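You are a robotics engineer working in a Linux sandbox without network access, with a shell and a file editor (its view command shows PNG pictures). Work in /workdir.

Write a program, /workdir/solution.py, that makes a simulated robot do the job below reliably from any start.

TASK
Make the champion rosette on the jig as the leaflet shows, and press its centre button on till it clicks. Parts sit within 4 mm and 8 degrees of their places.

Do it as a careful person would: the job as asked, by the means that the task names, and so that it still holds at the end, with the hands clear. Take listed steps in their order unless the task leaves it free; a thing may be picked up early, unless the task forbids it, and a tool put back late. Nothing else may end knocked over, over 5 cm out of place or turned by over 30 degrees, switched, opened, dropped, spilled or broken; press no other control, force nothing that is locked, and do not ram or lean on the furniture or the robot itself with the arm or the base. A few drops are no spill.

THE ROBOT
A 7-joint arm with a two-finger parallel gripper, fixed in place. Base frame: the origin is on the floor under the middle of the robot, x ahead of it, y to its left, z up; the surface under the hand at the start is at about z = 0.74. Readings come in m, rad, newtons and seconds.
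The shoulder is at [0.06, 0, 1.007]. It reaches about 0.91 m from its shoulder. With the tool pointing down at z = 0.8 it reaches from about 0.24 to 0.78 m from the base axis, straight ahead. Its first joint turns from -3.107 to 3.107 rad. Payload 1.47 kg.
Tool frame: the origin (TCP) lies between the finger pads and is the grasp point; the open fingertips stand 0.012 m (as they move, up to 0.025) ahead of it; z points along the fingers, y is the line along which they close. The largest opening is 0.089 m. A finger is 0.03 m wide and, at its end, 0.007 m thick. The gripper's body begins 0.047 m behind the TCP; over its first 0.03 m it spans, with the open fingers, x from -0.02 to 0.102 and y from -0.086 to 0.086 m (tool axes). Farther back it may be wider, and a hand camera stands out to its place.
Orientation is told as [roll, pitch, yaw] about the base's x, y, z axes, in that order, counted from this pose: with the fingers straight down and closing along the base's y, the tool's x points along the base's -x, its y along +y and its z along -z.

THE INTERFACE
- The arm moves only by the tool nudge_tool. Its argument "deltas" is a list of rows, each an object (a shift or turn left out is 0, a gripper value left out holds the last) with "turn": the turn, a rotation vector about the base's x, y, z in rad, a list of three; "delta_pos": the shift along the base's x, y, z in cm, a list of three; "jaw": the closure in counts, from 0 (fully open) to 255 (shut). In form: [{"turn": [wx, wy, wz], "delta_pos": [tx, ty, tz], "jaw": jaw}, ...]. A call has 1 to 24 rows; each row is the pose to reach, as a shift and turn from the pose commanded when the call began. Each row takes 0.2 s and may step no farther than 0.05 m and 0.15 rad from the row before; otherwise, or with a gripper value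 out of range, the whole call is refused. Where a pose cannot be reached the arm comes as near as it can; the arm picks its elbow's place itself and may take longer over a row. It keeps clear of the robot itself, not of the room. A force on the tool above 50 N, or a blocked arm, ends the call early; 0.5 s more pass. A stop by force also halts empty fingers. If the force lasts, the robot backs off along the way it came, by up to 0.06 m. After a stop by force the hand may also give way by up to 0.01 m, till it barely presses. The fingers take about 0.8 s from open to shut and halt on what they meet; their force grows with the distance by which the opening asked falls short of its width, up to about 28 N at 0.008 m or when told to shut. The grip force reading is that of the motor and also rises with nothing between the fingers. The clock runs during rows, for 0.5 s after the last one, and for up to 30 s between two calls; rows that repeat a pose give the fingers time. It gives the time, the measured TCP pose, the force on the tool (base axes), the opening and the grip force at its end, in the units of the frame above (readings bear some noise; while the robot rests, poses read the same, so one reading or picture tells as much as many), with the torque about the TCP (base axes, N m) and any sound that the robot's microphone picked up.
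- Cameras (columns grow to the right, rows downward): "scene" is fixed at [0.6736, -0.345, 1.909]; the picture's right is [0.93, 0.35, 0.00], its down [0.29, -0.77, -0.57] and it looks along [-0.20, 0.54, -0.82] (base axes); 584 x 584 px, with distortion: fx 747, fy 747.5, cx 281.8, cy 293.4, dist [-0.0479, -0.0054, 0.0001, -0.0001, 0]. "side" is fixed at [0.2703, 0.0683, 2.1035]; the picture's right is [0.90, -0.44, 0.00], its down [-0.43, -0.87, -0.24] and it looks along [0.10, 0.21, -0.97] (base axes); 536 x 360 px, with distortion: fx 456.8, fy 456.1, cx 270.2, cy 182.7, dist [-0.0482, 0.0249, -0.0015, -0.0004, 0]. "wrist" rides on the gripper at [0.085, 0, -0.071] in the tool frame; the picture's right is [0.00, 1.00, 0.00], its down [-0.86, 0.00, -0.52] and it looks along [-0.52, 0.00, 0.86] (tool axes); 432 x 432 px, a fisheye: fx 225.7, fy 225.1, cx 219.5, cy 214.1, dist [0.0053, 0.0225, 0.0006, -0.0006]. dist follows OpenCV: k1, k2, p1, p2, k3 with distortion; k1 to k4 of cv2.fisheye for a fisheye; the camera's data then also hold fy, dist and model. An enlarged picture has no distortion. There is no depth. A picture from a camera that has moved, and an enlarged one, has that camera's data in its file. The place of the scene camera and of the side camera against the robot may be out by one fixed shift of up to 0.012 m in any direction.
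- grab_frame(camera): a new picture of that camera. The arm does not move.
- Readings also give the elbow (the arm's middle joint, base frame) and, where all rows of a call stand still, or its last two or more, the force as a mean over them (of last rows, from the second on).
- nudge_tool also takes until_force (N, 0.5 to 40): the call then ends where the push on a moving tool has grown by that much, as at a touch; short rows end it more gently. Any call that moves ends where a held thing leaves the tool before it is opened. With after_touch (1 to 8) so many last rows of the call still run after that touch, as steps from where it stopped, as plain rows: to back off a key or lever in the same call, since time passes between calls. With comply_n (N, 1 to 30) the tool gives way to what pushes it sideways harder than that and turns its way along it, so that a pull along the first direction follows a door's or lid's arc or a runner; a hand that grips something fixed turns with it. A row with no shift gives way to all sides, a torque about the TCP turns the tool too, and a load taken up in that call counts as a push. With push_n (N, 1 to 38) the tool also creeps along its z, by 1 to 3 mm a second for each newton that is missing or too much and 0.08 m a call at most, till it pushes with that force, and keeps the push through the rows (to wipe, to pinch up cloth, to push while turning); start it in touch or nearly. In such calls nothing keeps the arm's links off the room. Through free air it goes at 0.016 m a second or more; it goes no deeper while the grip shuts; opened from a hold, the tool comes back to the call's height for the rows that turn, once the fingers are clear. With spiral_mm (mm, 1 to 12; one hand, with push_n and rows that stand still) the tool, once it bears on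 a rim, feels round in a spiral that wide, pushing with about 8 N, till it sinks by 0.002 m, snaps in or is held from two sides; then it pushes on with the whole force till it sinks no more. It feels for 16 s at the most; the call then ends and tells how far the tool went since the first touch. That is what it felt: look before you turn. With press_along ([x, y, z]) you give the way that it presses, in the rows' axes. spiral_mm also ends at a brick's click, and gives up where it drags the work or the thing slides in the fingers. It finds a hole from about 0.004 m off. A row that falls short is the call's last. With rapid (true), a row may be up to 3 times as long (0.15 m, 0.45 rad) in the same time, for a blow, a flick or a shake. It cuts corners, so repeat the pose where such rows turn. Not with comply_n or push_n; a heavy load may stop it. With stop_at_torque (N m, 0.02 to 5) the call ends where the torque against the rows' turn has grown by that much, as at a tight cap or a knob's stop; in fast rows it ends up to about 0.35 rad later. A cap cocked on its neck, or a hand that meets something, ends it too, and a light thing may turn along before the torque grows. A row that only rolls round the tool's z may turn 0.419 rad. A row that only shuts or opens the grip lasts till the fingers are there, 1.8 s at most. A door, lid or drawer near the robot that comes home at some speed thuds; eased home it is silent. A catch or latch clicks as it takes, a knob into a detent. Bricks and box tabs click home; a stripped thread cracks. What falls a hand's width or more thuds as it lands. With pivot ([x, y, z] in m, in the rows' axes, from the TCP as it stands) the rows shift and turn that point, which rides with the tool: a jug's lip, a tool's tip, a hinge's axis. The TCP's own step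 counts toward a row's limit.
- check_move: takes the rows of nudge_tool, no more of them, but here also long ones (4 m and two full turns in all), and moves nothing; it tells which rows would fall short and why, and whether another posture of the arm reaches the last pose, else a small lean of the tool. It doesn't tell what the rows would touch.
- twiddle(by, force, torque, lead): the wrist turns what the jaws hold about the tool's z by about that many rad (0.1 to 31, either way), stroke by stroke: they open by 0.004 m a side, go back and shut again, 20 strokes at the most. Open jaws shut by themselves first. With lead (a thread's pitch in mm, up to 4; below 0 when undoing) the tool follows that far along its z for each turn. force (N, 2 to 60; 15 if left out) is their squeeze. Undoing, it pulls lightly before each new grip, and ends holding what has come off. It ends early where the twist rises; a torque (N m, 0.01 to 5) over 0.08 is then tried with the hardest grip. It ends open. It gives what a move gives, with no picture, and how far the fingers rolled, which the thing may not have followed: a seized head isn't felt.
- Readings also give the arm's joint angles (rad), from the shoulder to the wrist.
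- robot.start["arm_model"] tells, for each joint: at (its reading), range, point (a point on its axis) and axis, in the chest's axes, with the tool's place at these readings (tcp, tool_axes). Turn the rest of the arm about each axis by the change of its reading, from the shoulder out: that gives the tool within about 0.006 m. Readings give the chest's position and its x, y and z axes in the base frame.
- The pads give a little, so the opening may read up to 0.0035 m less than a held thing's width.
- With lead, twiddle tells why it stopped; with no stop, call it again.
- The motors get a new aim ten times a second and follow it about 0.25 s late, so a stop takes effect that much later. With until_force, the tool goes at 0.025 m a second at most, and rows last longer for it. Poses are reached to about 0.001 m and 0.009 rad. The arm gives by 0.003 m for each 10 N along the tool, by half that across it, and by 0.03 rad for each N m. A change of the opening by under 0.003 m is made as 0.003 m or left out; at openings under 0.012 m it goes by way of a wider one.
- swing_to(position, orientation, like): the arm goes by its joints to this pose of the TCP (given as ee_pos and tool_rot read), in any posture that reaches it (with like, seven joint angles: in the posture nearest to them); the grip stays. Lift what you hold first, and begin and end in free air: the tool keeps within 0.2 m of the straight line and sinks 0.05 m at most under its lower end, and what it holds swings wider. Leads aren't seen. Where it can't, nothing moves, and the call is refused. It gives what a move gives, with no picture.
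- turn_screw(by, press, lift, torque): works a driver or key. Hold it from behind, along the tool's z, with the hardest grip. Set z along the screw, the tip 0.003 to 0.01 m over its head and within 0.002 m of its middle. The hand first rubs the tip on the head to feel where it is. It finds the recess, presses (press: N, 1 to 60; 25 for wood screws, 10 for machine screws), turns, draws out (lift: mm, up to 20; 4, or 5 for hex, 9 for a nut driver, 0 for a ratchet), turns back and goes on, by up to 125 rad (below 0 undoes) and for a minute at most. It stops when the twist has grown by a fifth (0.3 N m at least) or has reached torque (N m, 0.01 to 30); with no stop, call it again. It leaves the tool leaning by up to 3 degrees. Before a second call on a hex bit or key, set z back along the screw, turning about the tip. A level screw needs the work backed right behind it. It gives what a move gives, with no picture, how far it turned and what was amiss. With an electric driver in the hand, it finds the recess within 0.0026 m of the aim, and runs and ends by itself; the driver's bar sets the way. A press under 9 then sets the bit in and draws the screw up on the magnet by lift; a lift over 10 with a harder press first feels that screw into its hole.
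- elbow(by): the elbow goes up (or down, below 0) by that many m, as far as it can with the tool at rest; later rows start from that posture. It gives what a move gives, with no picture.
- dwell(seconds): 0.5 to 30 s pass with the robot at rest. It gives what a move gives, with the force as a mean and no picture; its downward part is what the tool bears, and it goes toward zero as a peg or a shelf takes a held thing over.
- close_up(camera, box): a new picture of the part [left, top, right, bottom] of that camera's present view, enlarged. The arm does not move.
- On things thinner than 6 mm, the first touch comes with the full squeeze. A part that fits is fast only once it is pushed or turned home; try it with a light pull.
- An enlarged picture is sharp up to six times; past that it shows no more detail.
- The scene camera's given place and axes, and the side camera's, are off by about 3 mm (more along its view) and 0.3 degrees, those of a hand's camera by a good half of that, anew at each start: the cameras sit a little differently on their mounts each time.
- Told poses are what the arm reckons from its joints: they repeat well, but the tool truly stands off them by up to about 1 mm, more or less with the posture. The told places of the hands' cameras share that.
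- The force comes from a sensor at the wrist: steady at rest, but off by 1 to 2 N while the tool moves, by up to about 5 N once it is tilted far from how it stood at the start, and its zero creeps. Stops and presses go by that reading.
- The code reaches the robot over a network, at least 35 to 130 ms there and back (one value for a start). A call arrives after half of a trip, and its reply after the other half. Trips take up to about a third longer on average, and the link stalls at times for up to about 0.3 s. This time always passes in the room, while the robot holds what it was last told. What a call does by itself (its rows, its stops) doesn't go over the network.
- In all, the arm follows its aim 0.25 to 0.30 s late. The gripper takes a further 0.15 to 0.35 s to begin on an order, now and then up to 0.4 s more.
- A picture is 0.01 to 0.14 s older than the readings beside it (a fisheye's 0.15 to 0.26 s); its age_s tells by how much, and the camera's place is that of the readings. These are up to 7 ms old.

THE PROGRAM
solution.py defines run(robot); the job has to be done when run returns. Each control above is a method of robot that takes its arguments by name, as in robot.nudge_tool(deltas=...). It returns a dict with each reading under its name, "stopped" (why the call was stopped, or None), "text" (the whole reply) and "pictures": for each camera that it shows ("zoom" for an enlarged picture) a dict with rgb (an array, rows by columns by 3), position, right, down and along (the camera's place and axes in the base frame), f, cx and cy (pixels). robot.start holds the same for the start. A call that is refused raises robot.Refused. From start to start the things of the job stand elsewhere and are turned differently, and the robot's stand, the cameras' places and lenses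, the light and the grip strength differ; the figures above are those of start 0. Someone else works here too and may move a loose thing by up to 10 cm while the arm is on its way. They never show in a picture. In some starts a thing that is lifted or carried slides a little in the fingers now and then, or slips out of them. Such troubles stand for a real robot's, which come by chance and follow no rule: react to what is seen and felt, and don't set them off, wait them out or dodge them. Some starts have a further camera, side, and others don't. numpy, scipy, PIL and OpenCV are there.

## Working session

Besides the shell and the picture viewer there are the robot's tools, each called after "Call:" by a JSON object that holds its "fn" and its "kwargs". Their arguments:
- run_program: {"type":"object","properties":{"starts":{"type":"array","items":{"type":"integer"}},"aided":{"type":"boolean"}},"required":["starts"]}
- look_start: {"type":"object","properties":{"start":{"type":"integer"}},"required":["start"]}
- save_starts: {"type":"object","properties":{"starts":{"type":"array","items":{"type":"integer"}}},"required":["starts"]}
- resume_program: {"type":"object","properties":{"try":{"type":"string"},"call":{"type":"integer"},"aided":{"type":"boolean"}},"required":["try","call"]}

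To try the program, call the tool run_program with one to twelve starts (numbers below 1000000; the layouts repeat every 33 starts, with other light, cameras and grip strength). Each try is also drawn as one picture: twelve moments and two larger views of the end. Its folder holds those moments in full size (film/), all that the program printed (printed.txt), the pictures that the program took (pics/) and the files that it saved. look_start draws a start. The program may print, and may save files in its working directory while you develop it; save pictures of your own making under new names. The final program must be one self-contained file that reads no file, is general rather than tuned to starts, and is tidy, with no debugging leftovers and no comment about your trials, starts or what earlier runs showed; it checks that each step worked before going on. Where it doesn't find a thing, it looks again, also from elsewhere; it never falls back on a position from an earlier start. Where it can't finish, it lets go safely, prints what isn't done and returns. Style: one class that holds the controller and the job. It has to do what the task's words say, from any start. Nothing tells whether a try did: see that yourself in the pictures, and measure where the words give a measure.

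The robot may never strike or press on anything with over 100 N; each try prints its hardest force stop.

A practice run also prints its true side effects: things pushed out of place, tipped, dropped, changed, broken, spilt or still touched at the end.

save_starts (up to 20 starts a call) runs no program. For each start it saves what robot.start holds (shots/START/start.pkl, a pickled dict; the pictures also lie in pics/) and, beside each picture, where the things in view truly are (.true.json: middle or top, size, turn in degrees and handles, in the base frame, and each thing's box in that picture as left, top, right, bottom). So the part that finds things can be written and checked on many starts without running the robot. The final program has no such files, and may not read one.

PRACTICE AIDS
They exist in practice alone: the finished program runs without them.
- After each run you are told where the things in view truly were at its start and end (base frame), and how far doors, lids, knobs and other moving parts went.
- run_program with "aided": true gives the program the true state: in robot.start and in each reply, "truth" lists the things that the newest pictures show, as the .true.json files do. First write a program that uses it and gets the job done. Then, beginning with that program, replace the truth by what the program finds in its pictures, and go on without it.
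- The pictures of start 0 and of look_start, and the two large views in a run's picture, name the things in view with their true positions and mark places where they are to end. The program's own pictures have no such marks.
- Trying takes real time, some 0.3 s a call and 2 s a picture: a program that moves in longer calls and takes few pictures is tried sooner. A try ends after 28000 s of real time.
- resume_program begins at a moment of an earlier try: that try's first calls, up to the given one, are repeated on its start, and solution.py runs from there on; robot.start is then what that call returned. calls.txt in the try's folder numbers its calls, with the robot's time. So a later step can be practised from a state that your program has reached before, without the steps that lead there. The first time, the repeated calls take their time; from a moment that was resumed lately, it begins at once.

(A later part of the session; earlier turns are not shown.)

```bash
cd /workdir; sed "s/'centre': //; s/'foot_top_z': //; s/  */ /g" runs/006_start29/printed.txt | head -112 | cut -c1-200
```

```text
[0.0] jig 0.859
[7.0] jig wrist 0.882
[7.0] leaflet wrist 0.189 [-17.74 2.38 0. 0. 0. -0. ]
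[33.7] calib 5 [ 84.98 -0.04 -70.76 -0.09 -0.7 -0.65] [ 0.86 0.38 2.64 0.04 -0.08 -0.24] rms 0.449 jig [395.31 396.27 756.1 ]
[33.7] fan 0.847 [-0.25 0.65 -0.09 0. -0.02 -0. ] 44.999
[33.7] backing disc spotted 1.0
[37.0] near 1.0 [-52.5 85.5 0. 0. 0. 0. ] fine 0.0 [0. 0. 0. 0. 0. 0.] [297.81 661.77 740. ] {[0.3, 0.661, 0.755], 'yaw': -127.0, 'tilt': 0, [0.74, 0.77]}
[43.9] gap 8.0 23.3 [0.3, -0.1, 0.3] lean 0.0
[43.9] gripped 0.929 [ 0.14 -0.44 0.1 0.01 0. 0. ] [-0.23 0.27 31.91]
[43.9] free 0.929 [0.2 0.26 0.34 0.79 0.02 0. ]
[45.4] tuck 0.08 0.024 0.022
[50.7] held 0.952 [ 0.23 0.22 0.99 -0.82 1.31 0. ] gap 8.0 {[0.396, 0.396, 0.775], 'yaw': -133.0, 'tilt': 0, [0.76, 0.79]}
[50.7] at [ 0.18 -0.17 6.69 0.1 -0.02 0.01]
[52.2] at True [ 0.17 -0.07 4.59 0.1 -0.02 0.01] [0.3, 0.1, 0.0]
[53.4] at True [ 0.18 -0.17 3.49 0.1 -0.02 0.01] [0.4, 0.2, -0.1]
[54.8] at True [ 0.36 0.05 1.29 0.1 -0.02 0.01] [0.3, 0.3, 0.1]
[56.1] end False [ 0.55 0.17 -0.41 0.1 -0.02 0.01] [0.1, 0.0, 0.7]
[59.3] placed 0.944 [-0.71 0.71 -0.01 0. 0. -0. ] {[0.395, 0.396, 0.768], 'yaw': -132.0, 'tilt': 0, [0.753, 0.783]}
[59.3] free 0.946 [ 0.06 -0.03 -0.09 0.07 0.49 -0. ]
[59.3] red streamer spotted 0.883
[64.6] near 0.877 [ 1.41 1.82 -0. 0. 0. 0. ] fine 1.0 [-1.16 0.2 -0.02 0. -0. 0.11] [187.88 558.46 751.98] {[0.162, 0.494, 0.753], 'yaw': -23.0, 'tilt': 0, [0.752, 0.753]}
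[71.0] gap 26.4 1.7 [0.4, 0.2, 1.3] lean 0.005
[71.0] gripped 0.469 [-0.3 0.77 -0.12 0. 0. -0.52] [69.83 -0.52 18.89]
[71.0] free 0.766 [-0.42 -0.42 -3.14 19.62 -1.51 1.08]
[76.2] held 0.73 [-0.47 -0.46 -3.34 20.1 -1.69 1.11] gap 26.4 {[0.332, 0.366, 0.788], 'yaw': -65.0, 'tilt': 0, [0.787, 0.789]}
[76.2] at [-0.96 0.06 30.61 0.18 0.13 -0.24]
[77.7] at True [-0.96 0.28 28.71 0.18 0.13 -0.24] [0.1, 0.0, 0.3]
[78.9] at True [-1.01 0.41 27.51 0.18 0.13 -0.24] [0.4, 0.1, 0.3]
[80.3] at True [-1.09 0.01 25.31 0.18 0.13 -0.24] [0.2, 0.1, 0.4]
[83.5] end True [-0.43 0.25 7.51 0.18 0.13 -0.24] [0.1, 0.1, 0.2]
[86.4] placed 1.0 [-0.58 -0.63 -0.08 -0. -0. 0.2 ] {[0.333, 0.367, 0.757], 'yaw': -65.0, 'tilt': 0, [0.756, 0.757]}
[86.4] free 1.0 [-0.09 0.02 -1.23 0.5 0.2 0.01]
[86.4] yellow streamer spotted 0.931
[92.1] near 0.944 [ 0.49 1.88 -0. 0. 0. 0.07] fine 0.525 [-3.03 0.14 -0.03 -0. -0.01 0.19] [136.64 577.44 751.97] {[0.111, 0.516, 0.753], 'yaw': -23.0, 'tilt': 0, [0.752, 0.753]}
[98.5] gap 25.9 1.9 [-0.1, 0.3, 1.3] lean 0.007
[98.5] gripped 0.278 [ 0.23 -0.99 0.01 0. -0. 0.12] [70.79 2. 18.34]
[98.5] free 0.511 [ 2.58 2. -13.1 1.13 0.23 -0.03]
[104.1] held 0.504 [ 2.55 2.07 -13.11 0.28 -0.09 -0. ] gap 25.9 {[0.364, 0.337, 0.788], 'yaw': -25.0, 'tilt': 0, [0.787, 0.789]}
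[104.1] at [-0.22 0.17 29.72 0.13 -0.04 -0.07]
[105.8] at True [-0.62 0.4 27.72 0.13 -0.04 -0.19] [0.1, 0.1, 0.3]
[107.0] at True [-0.4 0.17 26.42 0.13 -0.04 -0.19] [0.2, 0.2, 0.2]
[108.3] at True [-0.01 -0.2 23.82 0.13 -0.04 -0.19] [0.4, 0.2, 1.0]
[111.3] end False [-0.65 -0.05 10.15 0.13 0.02 -0.19] [0.3, 0.0, 0.4]
[114.3] placed 0.291 [-1.95 0.41 0.11 -0. 0.01 -1.05] {[0.364, 0.336, 0.772], 'yaw': -25.0, 'tilt': 10, [0.756, 0.787]}
[114.3] free 1.0 [ 1.89 1.89 24.32 0.75 -10.16 0.84]
[114.3] blue streamer spotted 0.838
[119.5] near 0.832 [ 1.46 0.78 -0. 0. 0. -0.01] fine 1.0 [-0.69 0.18 -0.04 0. -0. 0.19] [238.84 536.3 751.96] {[0.212, 0.473, 0.753], 'yaw': -23.0, 'tilt': 0, [0.752, 0.753]}
[125.9] gap 26.4 1.2 [0.2, -0.1, 1.1] lean 0.002
[125.9] gripped 0.477 [-0.02 -0.65 -0.12 -0. 0. 0.74] [69.89 0.74 18.72]
[125.9] free 0.772 [ -0.4 0.55 -3.29 -17.37 -1.31 -0.91]
[130.8] held 0.772 [ -0.45 0.56 -3.61 -17.22 -1.56 -0.95] gap 26.4 {[0.345, 0.348, 0.788], 'yaw': -45.0, 'tilt': 0, [0.787, 0.789]}
[130.8] at [-0.82 -0.02 27.95 0.07 0.05 0.06]
[132.4] at True [-0.47 0.05 26.15 0.07 0.05 0.06] [0.3, 0.1, 0.6]
[133.6] at True [-0.5 0.12 25.49 0.07 -0.06 0.06] [0.2, 0.0, 0.9]
[134.9] at True [-0.61 0.05 21.95 0.07 0.05 0.06] [0.2, 0.0, 0.4]
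[136.1] end False [-0.18 0.05 21.65 0.07 0.05 0.06] [-0.3, -0.3, 1.4]
[139.1] placed 0.282 [-3.16 0.62 0.12 -0. 0.01 -1.13] {[0.345, 0.35, 0.772], 'yaw': -46.0, 'tilt': 11, [0.756, 0.789]}
[139.1] free 0.994 [ 2.64 0.98 23.83 -0.37 -10.28 0.37]
[139.1] blue frill spotted 0.934
[142.0] near 0.828 [ 0. -9. 0. 0. 0. 0.] fine 1.0 [ 1.22 0.77 0.02 0. -0. 0. ] [541.53 278.05 740.02] {[0.542, 0.278, 0.749], 'yaw': 98.0, 'tilt': 0, [0.74, 0.759]}
[148.0] gap 14.7 7.8 [-0.1, 0.2, 0.5] lean 0.004
[148.0] gripped 1.0 [ 0.2 -0.1 -0.02 0. 0. 0. ] [-0.05 0.34 30.88]
[148.0] free 1.0 [-0.34 -0.01 -0.25 0.39 0.36 -0. ]
[152.7] held 0.979 [-0.55 -0.07 -0.39 0.34 0.53 -0. ] gap 14.7 {[0.396, 0.397, 0.797], 'yaw': 113.0, 'tilt': 0, [0.787, 0.806]}
[152.7] at [ 0.43 0.4 26.62 0.09 -0.24 -0.22]
[154.2] at True [ 0.35 0.11 24.62 0.09 -0.24 -0.22] [0.2, 0.2, 0.5]
[155.6] at False [ 0.47 0.18 24.52 0.09 -0.24 -0.22] [0.0, -0.1, 0.5]
[156.9] at False [ 0.59 0.25 24.52 0.09 -0.24 -0.22] [0.1, 0.0, 0.4]
[158.0] end False [ 0.69 0.23 24.52 0.09 -0.24 -0.22] [0.0, -0.1, 0.5]
[161.0] placed 0.24 [-6.7 -2.74 0.03 0. 0. 0. ] {[0.395, 0.396, 0.795], 'yaw': 114.0, 'tilt': 11, [0.773, 0.818]}
[161.0] free 0.337 [ 3. 0.72 14.67 -10.39 18.08 -0. ]
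[161.0] red frill spotted 0.998
[164.3] near 0.923 [ 1.5 -7.5 0. 0. 0. 0. ] fine 1.0 [-1.23 -0.81 -0.05 0.01 -0. 0. ] [435.58 115.46 739.95] {[0.436, 0.115, 0.748], 'yaw': 30.0, 'tilt': 0, [0.74, 0.755]}
[170.5] gap 23.2 8.1 [0.1, 0.2, 0.4] lean 0.007
[170.5] gripped 1.0 [-0.14 0.27 -0.08 0.01 -0. -0. ] [-0.1 0.32 31.06]
[170.5] free 1.0 [-0.49 -0.02 -0.48 0.51 0.14 -0. ]
[176.0] held 0.938 [-0.01 0.27 -0.2 2.51 -3.76 -0. ] gap 22.7 {[0.389, 0.396, 0.799], 'yaw': 60.0, 'tilt': 5, [0.787, 0.81]}
[176.0] at [ 1.32 3.54 26.04 0.46 0.06 0.41]
[177.2] at False [ 1.04 3.58 26.04 0.19 0.33 0.41] [-0.4, -0.2, 1.0]
[178.3] at False [ 1.32 3.57 25.94 0.1 0.06 0.18] [0.2, 0.4, 0.2]
[179.6] at False [ 1.33 3.79 25.94 0.1 0.06 0.18] [0.1, 0.3, 0.3]
[180.8] end False [ 2.22 3.78 26.14 0.1 0.06 0.18] [-0.1, 0.0, 0.1]
[183.7] placed 0.164 [ 5.17 1.69 0. -0. 0. -0. ] {[0.39, 0.396, 0.799], 'yaw': 60.0, 'tilt': 8, [0.782, 0.815]}
[183.7] free 0.164 [ 4.8 0.52 7.74 -3.78 -4.2 0. ]
[183.7] yellow frill spotted 0.824
[188.3] near 0.97 [1.5 0. 0. 0. 0. 0. ] fine 0.995 [ 0.04 -0.37 -0.09 0. -0.01 0. ] [664.35 15.91 739.91] {[0.664, 0.016, 0.746], 'yaw': 123.0, 'tilt': 0, [0.74, 0.752]}
[194.3] gap 30.7 8.1 [0.0, -0.2, 0.5] lean 0.009
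[194.3] gripped 0.915 [-0.43 -1.25 -0.14 0.01 -0.01 -0. ] [-0.47 0.26 30.75]
[194.3] free 0.915 [-0.86 0.03 -0.84 0.32 0.3 0. ]
[201.0] held 0.866 [-1.09 0.39 -0.52 3.57 2.67 -0. ] gap 31.2 {[0.393, 0.398, 0.796], 'yaw': 167.0, 'tilt': 5, [0.788, 0.805]}
[201.0] at [ 1.13 1.84 22.54 0.68 -0.15 -0.1 ]
[202.5] at False [ 0.85 1.69 22.44 0.28 -0.27 0.01] [-0.8, 0.1, 1.2]
[203.7] at False [ 0.55 0.55 22.35 -0.13 0.18 0.01] [-0.1, 0.2, 0.2]
[204.9] at False [ 0.55 0.91 22.35 -0.24 0.18 0.13] [-0.1, -0.1, 0.2]
[206.0] end False [ 0.69 0.91 22.25 -0.24 0.18 0.13] [-0.1, 0.2, 0.6]
[208.9] placed 0.397 [-3.01 0.09 -0.03 0. 0. -0. ] {[0.392, 0.395, 0.776], 'yaw': 170.0, 'tilt': 25, [0.751, 0.802]}
[208.9] free 0.951 [ 0.67 2.25 2.16 25.35 2.11 -0. ]
[208.9] centre button spotted 0.762
[212.6] near 0.633 [0. 1.5 0. 0. 0. 0. ] fine 1.0 [ 0.25 -0.16 -0.03 0.01 0. -58. ] [583.06 140.11 739.97] {[0.584, 0.139, 0.747], 'yaw': -148.0, 'tilt': 0, [0.74, 0.753]}
[219.2] gap 41.6 18.5 [0.3, 0.2, 0.4] lean 0.008
[219.2] gripped 1.0 [ 0.63 -0.54 -0.07 0.02 0. -0. ] [-0.24 0.34 27.64]
[219.2] free 0.708 [ 4.55 5.71 6.35 1.66 -3.18 -0. ]
[225.5] held 1.0 [-0.14 -0.06 -0.17 0.37 0.11 -0. ] gap 41.6 {[0.395, 0.396, 0.795], 'yaw': -46.0, 'tilt': 0, [0.788, 0.802]}
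[225.5] at [-0.16 -0.69 11.47 -0.19 -0.45 -0.33]
[226.9] at True [-0.16 -0.69 9.37 -0.19 -0.45 -0.33] [0.3, -0.1, 0.2]
[228.1] at True [ 0.05 -0.62 8.27 -0.19 -0.45 -0.33] [0.2, 0.1, 0.2]
[229.5] at True [ 0.19 -0.76 5.07 -0.19 -0.45 -0.33] [-0.1, 0.0, 0.5]
[231.0] end False [ 0.69 0.01 3.17 -0.19 -0.45 -0.33] [-0.1, 0.1, 0.5]
[233.3] push [ 1. -0.17 0.17 0.02 -0.5 -0.27] [0.8, 0.5, 3.7]
[236.3] placed 0.653 [ 4. -1.47 -0.02 0.01 0. 0. ] {[0.399, 0.398, 0.782], 'yaw': -51.0, 'tilt': 6, [0.772, 0.792]}
[236.3] free 1.0 [-1.26 -0.13 -1.28 5.99 3.13 -0. ]
[241.4] touch [-0.05 0.04 0.5 -0. -0.4 -0.06] [0.0, -0.3, 0.5]
```

```bash
cd /workdir && ls -la . src my runs && cat build.sh && cat src/1_head.py src/2_vision.py
```

```text
.:
total 88
drwxr-xr-x  8 agent agent  4096 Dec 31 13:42 .
drwxr-xr-x 22 root  root   4096 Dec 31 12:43 ..
-rwxr-xr-x  1 agent agent   248 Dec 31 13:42 build.sh
drwxr-xr-x  2 agent agent  4096 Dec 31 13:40 my
drwxr-xr-x  2 agent agent  4096 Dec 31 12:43 pics
drwxr-xr-x  9 agent agent  4096 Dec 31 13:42 runs
drwxr-xr-x 35 agent agent  4096 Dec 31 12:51 shots
-rw-r--r--  1 agent agent 47114 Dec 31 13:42 solution.py
drwxr-xr-x  2 agent agent  4096 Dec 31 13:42 src
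drwxr-xr-x  3 agent agent  4096 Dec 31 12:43 start0

my:
total 14852
drwxr-xr-x 2 agent agent    4096 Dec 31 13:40 .
drwxr-xr-x 8 agent agent    4096 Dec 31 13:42 ..
-rw-r--r-- 1 agent agent    3944 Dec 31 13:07 base.py
-rw-r--r-- 1 agent agent    2907 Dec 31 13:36 cal.py
-rw-r--r-- 1 agent agent    1248 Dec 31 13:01 cam.py
-rw-r--r-- 1 agent agent    2195 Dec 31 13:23 col.py
-rw-r--r-- 1 agent agent    1049 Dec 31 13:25 ink.py
-rw-r--r-- 1 agent agent   10814 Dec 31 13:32 jigs.pkl
-rw-r--r-- 1 agent agent 4078363 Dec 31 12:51 m0.png
-rw-r--r-- 1 agent agent 4078361 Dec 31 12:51 m1.png
-rw-r--r-- 1 agent agent 3084684 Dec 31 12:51 m2.png
-rw-r--r-- 1 agent agent     196 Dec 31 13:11 m29.pkl
-rw-r--r-- 1 agent agent    2944 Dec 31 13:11 meas.py
-rw-r--r-- 1 agent agent     697 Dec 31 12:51 mont.py
-rw-r--r-- 1 agent agent     620 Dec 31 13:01 o.py
-rw-r--r-- 1 agent agent     966 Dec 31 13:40 prof.py
-rw-r--r-- 1 agent agent     889 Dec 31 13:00 stats.py
-rw-r--r-- 1 agent agent 1882917 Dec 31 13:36 t.png
-rw-r--r-- 1 agent agent 1942661 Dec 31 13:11 t2.png
-rw-r--r-- 1 agent agent    1156 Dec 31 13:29 tcoarse.py
-rw-r--r-- 1 agent agent    1422 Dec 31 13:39 tfit.py
-rw-r--r-- 1 agent agent     648 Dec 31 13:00 tile.py
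-rw-r--r-- 1 agent agent   51859 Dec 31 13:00 truth.pkl

runs:
total 36
drwxr-xr-x 9 agent agent 4096 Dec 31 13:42 .
drwxr-xr-x 8 agent agent 4096 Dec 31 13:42 ..
drwxr-xr-x 4 agent agent 4096 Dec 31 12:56 003_start29
drwxr-xr-x 4 agent agent 4096 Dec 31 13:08 004_start29
drwxr-xr-x 4 agent agent 4096 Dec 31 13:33 005_start10
drwxr-xr-x 4 agent agent 4096 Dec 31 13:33 005_start15
drwxr-xr-x 4 agent agent 4096 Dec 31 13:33 005_start18
drwxr-xr-x 4 agent agent 4096 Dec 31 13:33 005_start29
drwxr-xr-x 4 agent agent 4096 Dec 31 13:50 006_start29

src:
total 64
drwxr-xr-x 2 agent agent  4096 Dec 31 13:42 .
drwxr-xr-x 8 agent agent  4096 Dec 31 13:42 ..
-rw-r--r-- 1 agent agent  5945 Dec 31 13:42 1_head.py
-rw-r--r-- 1 agent agent 11960 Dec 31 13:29 2_vision.py
-rw-r--r-- 1 agent agent  8129 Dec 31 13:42 3_fit.py
-rw-r--r-- 1 agent agent  8649 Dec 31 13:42 4_move.py
-rw-r--r-- 1 agent agent 12431 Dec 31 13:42 5_job.py
#!/bin/bash
# build.sh dev|final
cd /workdir
if [ "$1" = final ]; then cat src/[1-5]_*.py | grep -v '#DEV$' > solution.py; else cat src/[1-5]_*.py > solution.py; fi
python3 -c "import ast;ast.parse(open('solution.py').read())" && wc -l solution.py
"""Makes the champion rosette on its jig, in the order of the leaflet.

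Lengths are in metres and angles in radians, in the base frame. A pose is a 4 x 4 matrix.
A part's origin lies in its underside, on the axis that goes over the post; its x axis points
to what is the top of the finished rosette. The jig's origin is the middle of its printed ring.
"""
import cv2
import numpy as np
from scipy.ndimage import gaussian_filter1d
from scipy.optimize import least_squares
from scipy.spatial.transform import Rotation

UP = np.array([0.0, 0.0, 1.0])
TABLE_Z = 0.74

# The robot: reach, fingertip lead at each opening, and balls (x, y, z, radius) round the hand.
SHOULDER = np.array([0.06, 0.0, 1.007])
ARM_REACH, WRIST_OFFSET, HAND_LENGTH = 0.64, 0.076, 0.247
TOOL_DOWN = np.diag([-1.0, 1.0, -1.0])
FULL_GAP = 0.089
TIP_LEAD = ((0.0, 0.015, 0.030, 0.044, 0.061, 0.089), (0.0248, 0.0255, 0.0251, 0.024, 0.0213, 0.01))
FINGER_HALF_WIDTH, FINGER_THICKNESS = 0.015, 0.007
HAND_BALLS = np.array([[0, 0.03, 0, 0.02], [0, -0.03, 0, 0.02], [0, 0.055, -0.06, 0.032],
                       [0, -0.055, -0.06, 0.032], [0.088, 0, -0.075, 0.032], [0.05, 0, -0.11, 0.03],
                       [0, 0, -0.11, 0.06], [0, 0, -0.18, 0.05], [0, 0, -0.25, 0.065]])
WRIST_TURN_LIMIT = 2.7
LOOK_HEIGHT = 0.05
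SPARE_GAP = 0.01

# The jig.
JIG_HEIGHT = 0.016
JIG_MIDDLE, JIG_HALF = np.array([-0.06, 0.0]), np.array([0.135, 0.1])
RING_RADIUS = 0.0321
FAN_ANGLE = np.radians(20)
# Views of the ring for calibration: the hand's turn, lean, distance back and height.
RING_VIEWS = ((0, 0, 0.07, 0.055), (0, 0, 0, 0.045), (1.5, 0, 0, 0.05), (0, 0.5, 0, 0.05),
              (-1.5, 0, 0, 0.05), (0, 0, 0, 0.085), (0, 0, 0.13, 0.12))

# The parts, in the order of the leaflet. width is what the fingers span, tips their height over
# the part's underside. Over the jig's top, the underside starts on at entry and ends at seat.
STREAMER = dict(kind="streamer", radius=0.015, top=0.0015, width=0.03, tips=-0.007, entry=0.027)
PARTS = {
    "backing disc": dict(kind="disc", tint="white", radius=0.03, top=0.003, width=0.008,
                         tips=0.007, entry=0.0, seat=-0.003),
    "red streamer": dict(STREAMER, tint="red", seat=0.0, turn=-FAN_ANGLE),
    "yellow streamer": dict(STREAMER, tint="yellow", seat=0.0015, turn=FAN_ANGLE),
    "blue streamer": dict(STREAMER, tint="blue", seat=0.003, turn=0.0),
    "blue frill": dict(kind="frill", tint="blue", radius=0.06, top=0.0185, width=0.016,
                       tips=0.0055, entry=0.027, seat=0.0045),
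    "red frill": dict(kind="frill", tint="red", radius=0.048, top=0.015, width=0.024,
                      tips=0.0055, entry=0.023, seat=0.008),
    "yellow frill": dict(kind="frill", tint="yellow", radius=0.036, top=0.0115, width=0.032,
                         tips=0.005, entry=0.023, seat=0.0115),
    "centre button": dict(kind="button", tint="white", radius=0.021, top=0.0135, width=0.042,
                          tips=0.003, entry=0.027, seat=0.02, turn=0.0),
}
STREAMER_GRIP = 0.07
HUB_WALL = 0.0035
FRILL_THICKNESS = 0.0035
BUTTON_RING_RADIUS = 0.0171
HORSE_MM = ((4.6, 10.1), (9.3, 4.6), (8.5, 3.4), (6.3, 5), (4.1, -0.6), (3.9, -2.3), (6.1, -5.3),
            (5.4, -9.6), (4.5, -9.5), (5, -5.9), (2.4, -3.1), (1.8, -10.1), (0.8, -10.1),
            (0.8, -2.6), (-4.1, -2), (-4.6, -5), (-3.6, -10.1), (-4.8, -10.1), (-6.3, -5.4),
            (-6.4, -2.6), (-8, -5.5), (-8.3, -10.1), (-9.4, -10.1), (-9.1, -5), (-8.1, -1.1),
            (-9.6, -3), (-10.5, -2), (-8.4, 2), (-6.3, 3.4), (1, 3.4))

# How far a fit may move a part: shifts along, and turns about, the part's x, y and z.
LYING_FLAT = (0.01, 0.01, 0.0002, 0.001, 0.001, 0.2)
ANY_WAY = (0.01, 0.01, 0.01, 0.2, 0.2, 0.2)

# The leaflet, a leaning card that the hand has to keep off, and a sketch of its print.
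LEAFLET_SIZE = (0.42, 0.297)
LEAFLET_LEAN = np.radians(27)
LEAFLET_DEPTH = 0.193
LEAFLET_PRINT = (
    " ..............:....        ",
    " ..:.::.....:.::....        ",
    ".  .   :    ..:  .....    :.",
    "  :++::          .     .  . ",
    "  ++++: ...     :+:.   :+:. ",
    " :++++ .::..:. .+::.  .+::  ",
    " :+++: .:::::: ::::   :::.  ",
    "   .:  .....:.. ...    ..   ",
    "..    +:    .+.    :::    :.",
    "   .:                       ",
    "  .+#:.  .+:   .:+:  ....   ",
    "  ::::  .+##...:+++:..:++:..",
    " .:::. .::+::.::+++::::+:+:.",
    "   ..  .:::.. ::::::...::...",
    "      ::.     .....:...     ",
    "     .+##+.        +##:     ",
    "     +##++         +##:     ",
    "    :+##+.         +##:     ",
    "    .:+++          +##:     ",
    "......... ............. ... ",
)


class RosetteMaker:
    """Finds the parts, moves the arm and builds the rosette."""

    def __init__(self, robot):
        self.robot = robot
        self.sounds = ""
        self.note(robot.start)
        self.aim = self.tool
        views = {name: self.view_of(picture) for name, picture in robot.start["pictures"].items()}
        self.gain = {name: self.wood_gain(view) for name, view in views.items()}
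        self.camera_shift = {name: np.zeros(3) for name in views}
        self.fixed_cameras = [name for name in ("scene", "side") if name in views]
        self.wrist_view = views["wrist"]
        self.mount = np.linalg.inv(self.tool) @ self.wrist_view["camera"]
        self.mount_error = np.eye(4)
        self.table_z = TABLE_Z
        self.jig = None
        self.leaflet = None
        self.placed = {}
        self.views = []  #DEV
        self.truth = {}  #DEV

    def log(self, *a):  #DEV
        with np.printoptions(suppress=True, precision=2, linewidth=200):  #DEV
            print(f"[{self.reply.get('t')}]", *[round(float(x), 3) if isinstance(x, (float, np.floating)) else x for x in a])  #DEV
  #DEV
    def six(self, a, b):  #DEV
        d = np.linalg.inv(a) @ b  #DEV
        return np.r_[d[:3, 3] * 1e3, np.degrees(Rotation.from_matrix(d[:3, :3]).as_rotvec())]  #DEV
  #DEV
    # ------------------------------------------------------------------ geometry

    @staticmethod
    def pose(position, heading=0.0):
        """A level pose whose x axis points along heading."""
        out = np.eye(4)
        out[:3, :3] = Rotation.from_rotvec(heading * UP).as_matrix()
        out[:3, 3] = position
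        return out

    @staticmethod
    def apply(pose, points):
        return np.asarray(points, float) @ pose[:3, :3].T + pose[:3, 3]

    @staticmethod
    def shifted(pose, shift, turn=(0.0, 0.0, 0.0)):
        """The pose moved by shift and turned about its own origin."""
        out = pose.copy()
        out[:3, :3] = Rotation.from_rotvec(turn).as_matrix() @ pose[:3, :3]
        out[:3, 3] += shift
        return out

    @staticmethod
    def heading(pose):
        return np.arctan2(pose[1, 0], pose[0, 0])

    @staticmethod
    def wrap(angle):
        return (angle + np.pi) % (2 * np.pi) - np.pi

    @staticmethod
    def outward(angle):
        return np.stack([np.cos(angle), np.sin(angle), np.zeros_like(angle)], -1)

    def circle(self, count):
        return self.outward(np.linspace(0, 2 * np.pi, count, endpoint=False))

    # ------------------------------------------------------------------ pictures

    @staticmethod
    def view_of(picture):
        """A picture with its camera's pose as a matrix."""
        camera = np.eye(4)
        axes = np.column_stack([picture["right"], picture["down"], picture["along"]])
        camera[:3, :3] = Rotation.from_matrix(axes).as_matrix()
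        camera[:3, 3] = picture["position"]
        return dict(picture, camera=camera, rgb=np.asarray(picture["rgb"], np.float32))

    def project(self, view, points):
        """The pixels at which the view shows the points."""
        x, y, z = np.moveaxis(self.apply(np.linalg.inv(view["camera"]), points), -1, 0)
        k = view.get("dist")
        if view.get("model") == "fisheye":
            off = np.hypot(x, y) + 1e-12
            angle = np.arctan2(off, z)
            scale = angle * np.polyval([*k[3::-1], 1], angle ** 2) / off
            x, y = x * scale, y * scale
        else:
            z = np.maximum(z, 1e-4)
            x, y = x / z, y / z
            if k is not None:
                scale = np.polyval([k[4], k[1], k[0], 1], np.minimum(x * x + y * y, 2.0))
                x, y = x * scale, y * scale
        return np.stack([view["f"] * x + view["cx"], view.get("fy", view["f"]) * y + view["cy"]], -1)

    def colours(self, view, points):
        """The colours at a grid of points; black where the view doesn't show them."""
        pixels = np.clip(self.project(view, points), -9, 9999).astype(np.float32)
        return cv2.remap(view["rgb"], pixels[..., 0], pixels[..., 1], cv2.INTER_LINEAR)

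    @staticmethod
    def grid(centre, z, half, step):
        ticks = np.arange(-round(half / step), round(half / step) + 1) * step
        x, y = np.meshgrid(centre[0] + ticks, centre[1] + ticks)
        return np.stack([x, y, np.full_like(x, z)], -1)

    def wood_gain(self, view):
        """Channel gains that take the cast out of a view, judged by the table's wood."""
        seen = self.colours(view, self.grid(SHOULDER, TABLE_Z, 0.9, 0.008)).reshape(-1, 3) + 1
        r, g, b = seen.T
        wood = (g > 0.6 * r) & (g < 0.92 * r) & (b > 0.42 * g) & (b < 0.78 * g) & (r > 70)
        if wood.sum() < 100:
            return np.ones(3, np.float32)
        return np.float32([180, 135, 80] / np.median(seen[wood], 0))

    @staticmethod
    def tints(colours):
        """How far, from 0 to 1, each colour is red, blue, yellow, white or any strong colour."""
        def ramp(value, low, high):
            return np.clip((value - low) / (high - low), 0, 1)

        r, g, b = np.moveaxis(colours + 6, -1, 0)
        lit = ramp(colours.max(-1), 35, 60)
        out = dict(red=ramp(g / r, 0.62, 0.52) * ramp(b / g, 0.55, 0.68) * lit,
                   blue=ramp(b / r, 1.15, 1.4) * lit,
                   yellow=ramp(b / g, 0.56, 0.44) * ramp(g / r, 0.58, 0.66) * lit,
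                   white=ramp(b / r, 0.62, 0.72) * ramp(b / r, 1.25, 1.1) * ramp(g, 135, 170))
        out["coloured"] = np.maximum(ramp(b / r, 0.72, 0.62) * lit, out["blue"])
        return out

    # ------------------------------------------------------------------ rough search

    @staticmethod
    def mean_over(image, mask):
        return cv2.filter2D(np.float32(image), -1, np.float32(mask / mask.sum()),
                            borderType=cv2.BORDER_CONSTANT)

    def fan_lines(self):
        """Points on the streamer outlines that are printed on the jig, and their normals."""
        points, normals = [], []
        for angle in (-FAN_ANGLE, 0.0, FAN_ANGLE):
            along, across = self.outward(angle), self.outward(angle + np.pi / 2)
            for side in (-0.017, 0.017):
                for distance in np.linspace(0.108, 0.16, 12):
                    points.append(side * across - distance * along)
                    normals.append(across)
            for side in np.linspace(-0.012, 0.012, 6):
                points.append(side * across - 0.165 * along)
                normals.append(along)
        return np.array(points), np.array(normals)

    def spot_jig(self, view, centre=SHOULDER, half=0.85):
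        """The best match for the jig's ring and outlines, as (score, pose)."""
        step = 0.0015
        grid = self.grid(centre, TABLE_Z + JIG_HEIGHT, half, step)
        colours = self.colours(view, grid)
        ground = cv2.morphologyEx(colours, cv2.MORPH_CLOSE, np.ones((7, 7)))
        pale_wood = (ground[..., 2] < 0.8 * ground[..., 0]) & (ground[..., 2] > 70)
        ink = np.minimum((1 - colours[..., 1] / (ground[..., 1] + 1)) / 0.15, 1) * pale_wood
        radius = np.linalg.norm(self.grid((0, 0), 0, 0.046, step), axis=-1)
        off = np.abs(radius - RING_RADIUS)
        ring = self.mean_over(ink, off < 0.001) - self.mean_over(
            np.maximum(ink, ~pale_wood), (off > 0.007) & (radius < 0.046))
        ink = cv2.GaussianBlur(np.float32(ink), (0, 0), 0.8)
        lines = self.fan_lines()[0]
        found = []
        for _ in range(3):
            at = np.unravel_index(ring.argmax(), ring.shape)
            poses = [self.pose(grid[at], angle) for angle in np.radians(np.arange(0, 360, 0.5))]
            cells = np.float32([(self.apply(p, lines) - grid[0, 0]) / step for p in poses])
            fan = cv2.remap(ink, cells[..., 0], cells[..., 1], cv2.INTER_LINEAR).mean(1)
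            found.append((min(ring[at], 2 * (fan.max() - np.median(fan))), poses[fan.argmax()]))
            ring[np.linalg.norm(grid - grid[at], axis=-1) < 0.02] = -1
        return max(found, key=lambda match: match[0])

    def spot_leaflet(self, view):
        """The best match for the leaflet, as (score, pose of the middle of its lower edge)."""
        sketch = np.float32([[-" .:+#".index(c) for c in row] for row in LEAFLET_PRINT])
        sketch = cv2.resize(sketch, None, fx=2, fy=2)
        across, up = np.meshgrid(np.arange(0.55, -0.55, -LEAFLET_SIZE[0] / sketch.shape[1]),
                                 np.linspace(LEAFLET_SIZE[1] - 0.004, 0.004, sketch.shape[0]))
        face = np.stack([up * np.sin(LEAFLET_LEAN), across, up * np.cos(LEAFLET_LEAN)], -1)
        blur = 0.004 * view["f"] / np.linalg.norm(view["camera"][:3, 3] - self.jig[:3, 3])
        soft = dict(view, rgb=cv2.GaussianBlur(view["rgb"].min(-1), (0, 0), blur))
        best = (-1.0, None)
        for angle in self.heading(self.jig) + np.radians(np.arange(-45, 46, 2.5)):
            for distance in np.arange(0.04, 0.4, 0.008):
                foot = self.pose(self.jig[:3, 3] + distance * self.outward(angle) - JIG_HEIGHT * UP,
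                                 angle)
                match = cv2.matchTemplate(self.colours(soft, self.apply(foot, face)), sketch,
                                          cv2.TM_CCOEFF_NORMED)[0]
                if match.max() > best[0]:
                    middle = across[0, match.argmax():][:sketch.shape[1]].mean()
                    best = (match.max(), foot @ self.pose((0, middle, 0)))
        return best

    def spot_part(self, view, name, centre, half, z=None):
        """The best match for a part within half of centre, as (score, pose)."""
        part = PARTS[name]
        kind, radius = part["kind"], part["radius"]
        if z is None:
            z = TABLE_Z + (0.012 if kind == "streamer" else 0.0)
        step = 0.0025 if half > 0.2 else 0.0015
        span = 0.1 if kind == "streamer" else radius + 0.02
        grid = self.grid(centre, z + (0.003 if kind == "frill" else part["top"]), half + span, step)
        tints = self.tints(self.colours(view, grid))
        own = tints[part["tint"]]
        unlike_table = own + 0.5 * np.maximum(1 - tints["coloured"] - own, 0)
        barred = 9.0 * (np.linalg.norm(grid[..., :2] - centre[:2], axis=-1) > half)
        local = self.grid((0, 0), 0, span, step)
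        if kind == "streamer":
            return self.spot_streamer(view, part, grid, local, own, unlike_table, barred)
        r = np.linalg.norm(local, axis=-1)
        score = -self.mean_over(unlike_table, (r > radius + 0.005) & (r < radius + 0.014)) - barred
        if kind == "frill":
            hub = part["width"] / 2
            score += self.mean_over(own, (r > hub + 0.005) & (r < radius - 0.002))
            score -= 0.5 * np.clip(1 - 5 * self.mean_over(tints["white"], r < hub + 0.004), 0, 1)
        elif kind == "disc":
            score += self.mean_over(own, (r > 0.015) & (r < radius - 0.001))
        else:
            score += self.mean_over(own, (r > 0.012) & (r < 0.019))
            score -= np.abs(self.mean_over(own, r < 0.009) - 0.35) * 0.6
            score -= np.maximum(self.mean_over(tints["yellow"] + tints["red"] + tints["blue"],
                                               (r > 0.023) & (r < 0.034)) - 0.2, 0)
        at = np.unravel_index(score.argmax(), score.shape)
        return score[at], self.pose((*grid[at][:2], z))

    def spot_streamer(self, view, part, grid, local, own, unlike_table, barred):
        """Finds the strip, then tells its round end from its forked one."""
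        best = (-np.inf, None, None)
        for angle in np.radians(np.arange(0, 180, 4)):
            x = np.abs(local @ self.outward(angle))
            y = np.abs(local @ self.outward(angle + np.pi / 2))
            rim = (x < 0.096) & (y < 0.025) & ((x > 0.088) | (y > 0.017))
            score = (self.mean_over(own, (x < 0.084) & (y < 0.014))
                     - 0.7 * self.mean_over(unlike_table, rim) - barred)
            if score.max() > best[0]:
                best = (score.max(), grid[np.unravel_index(score.argmax(), score.shape)], angle)
        score, middle, angle = best
        strip = self.apply(np.linalg.inv(self.pose(middle, angle)), grid)
        weight = own * (np.abs(strip[..., 0]) < 0.1) * (np.abs(strip[..., 1]) < 0.022) + 1e-9
        middle = np.average(grid, (0, 1), np.repeat(weight[..., None], 3, -1))
        spread = np.cov(grid[..., :2].reshape(-1, 2).T, aweights=weight.ravel())
        angle = 0.5 * np.arctan2(2 * spread[0, 1], spread[0, 0] - spread[1, 1])
        x, y = np.meshgrid(np.arange(-0.18, 0.035, 0.001), np.arange(-0.014, 0.0145, 0.001))
        r = np.hypot(x, y)
        shape = np.float32((r > 0.006) & np.where(x > 0, r < 0.015, x > -0.148 - 0.8 * np.abs(y)))
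        ends = []
        for heading in (angle, angle + np.pi):
            pose = self.pose(middle + 0.072 * self.outward(heading) - part["top"] * UP, heading)
            points = self.apply(pose, np.stack([x, y, np.full_like(x, part["top"])], -1))
            seen = np.float32(self.tints(self.colours(view, points))[part["tint"]])
            misfit = cv2.matchTemplate(seen, shape[:, 15:-15], cv2.TM_SQDIFF)[0]
            ends.append((misfit.min(), pose @ self.pose((0.001 * (misfit.argmin() - 15), 0, 0))))
        return score, min(ends, key=lambda end: end[0])[1]
```

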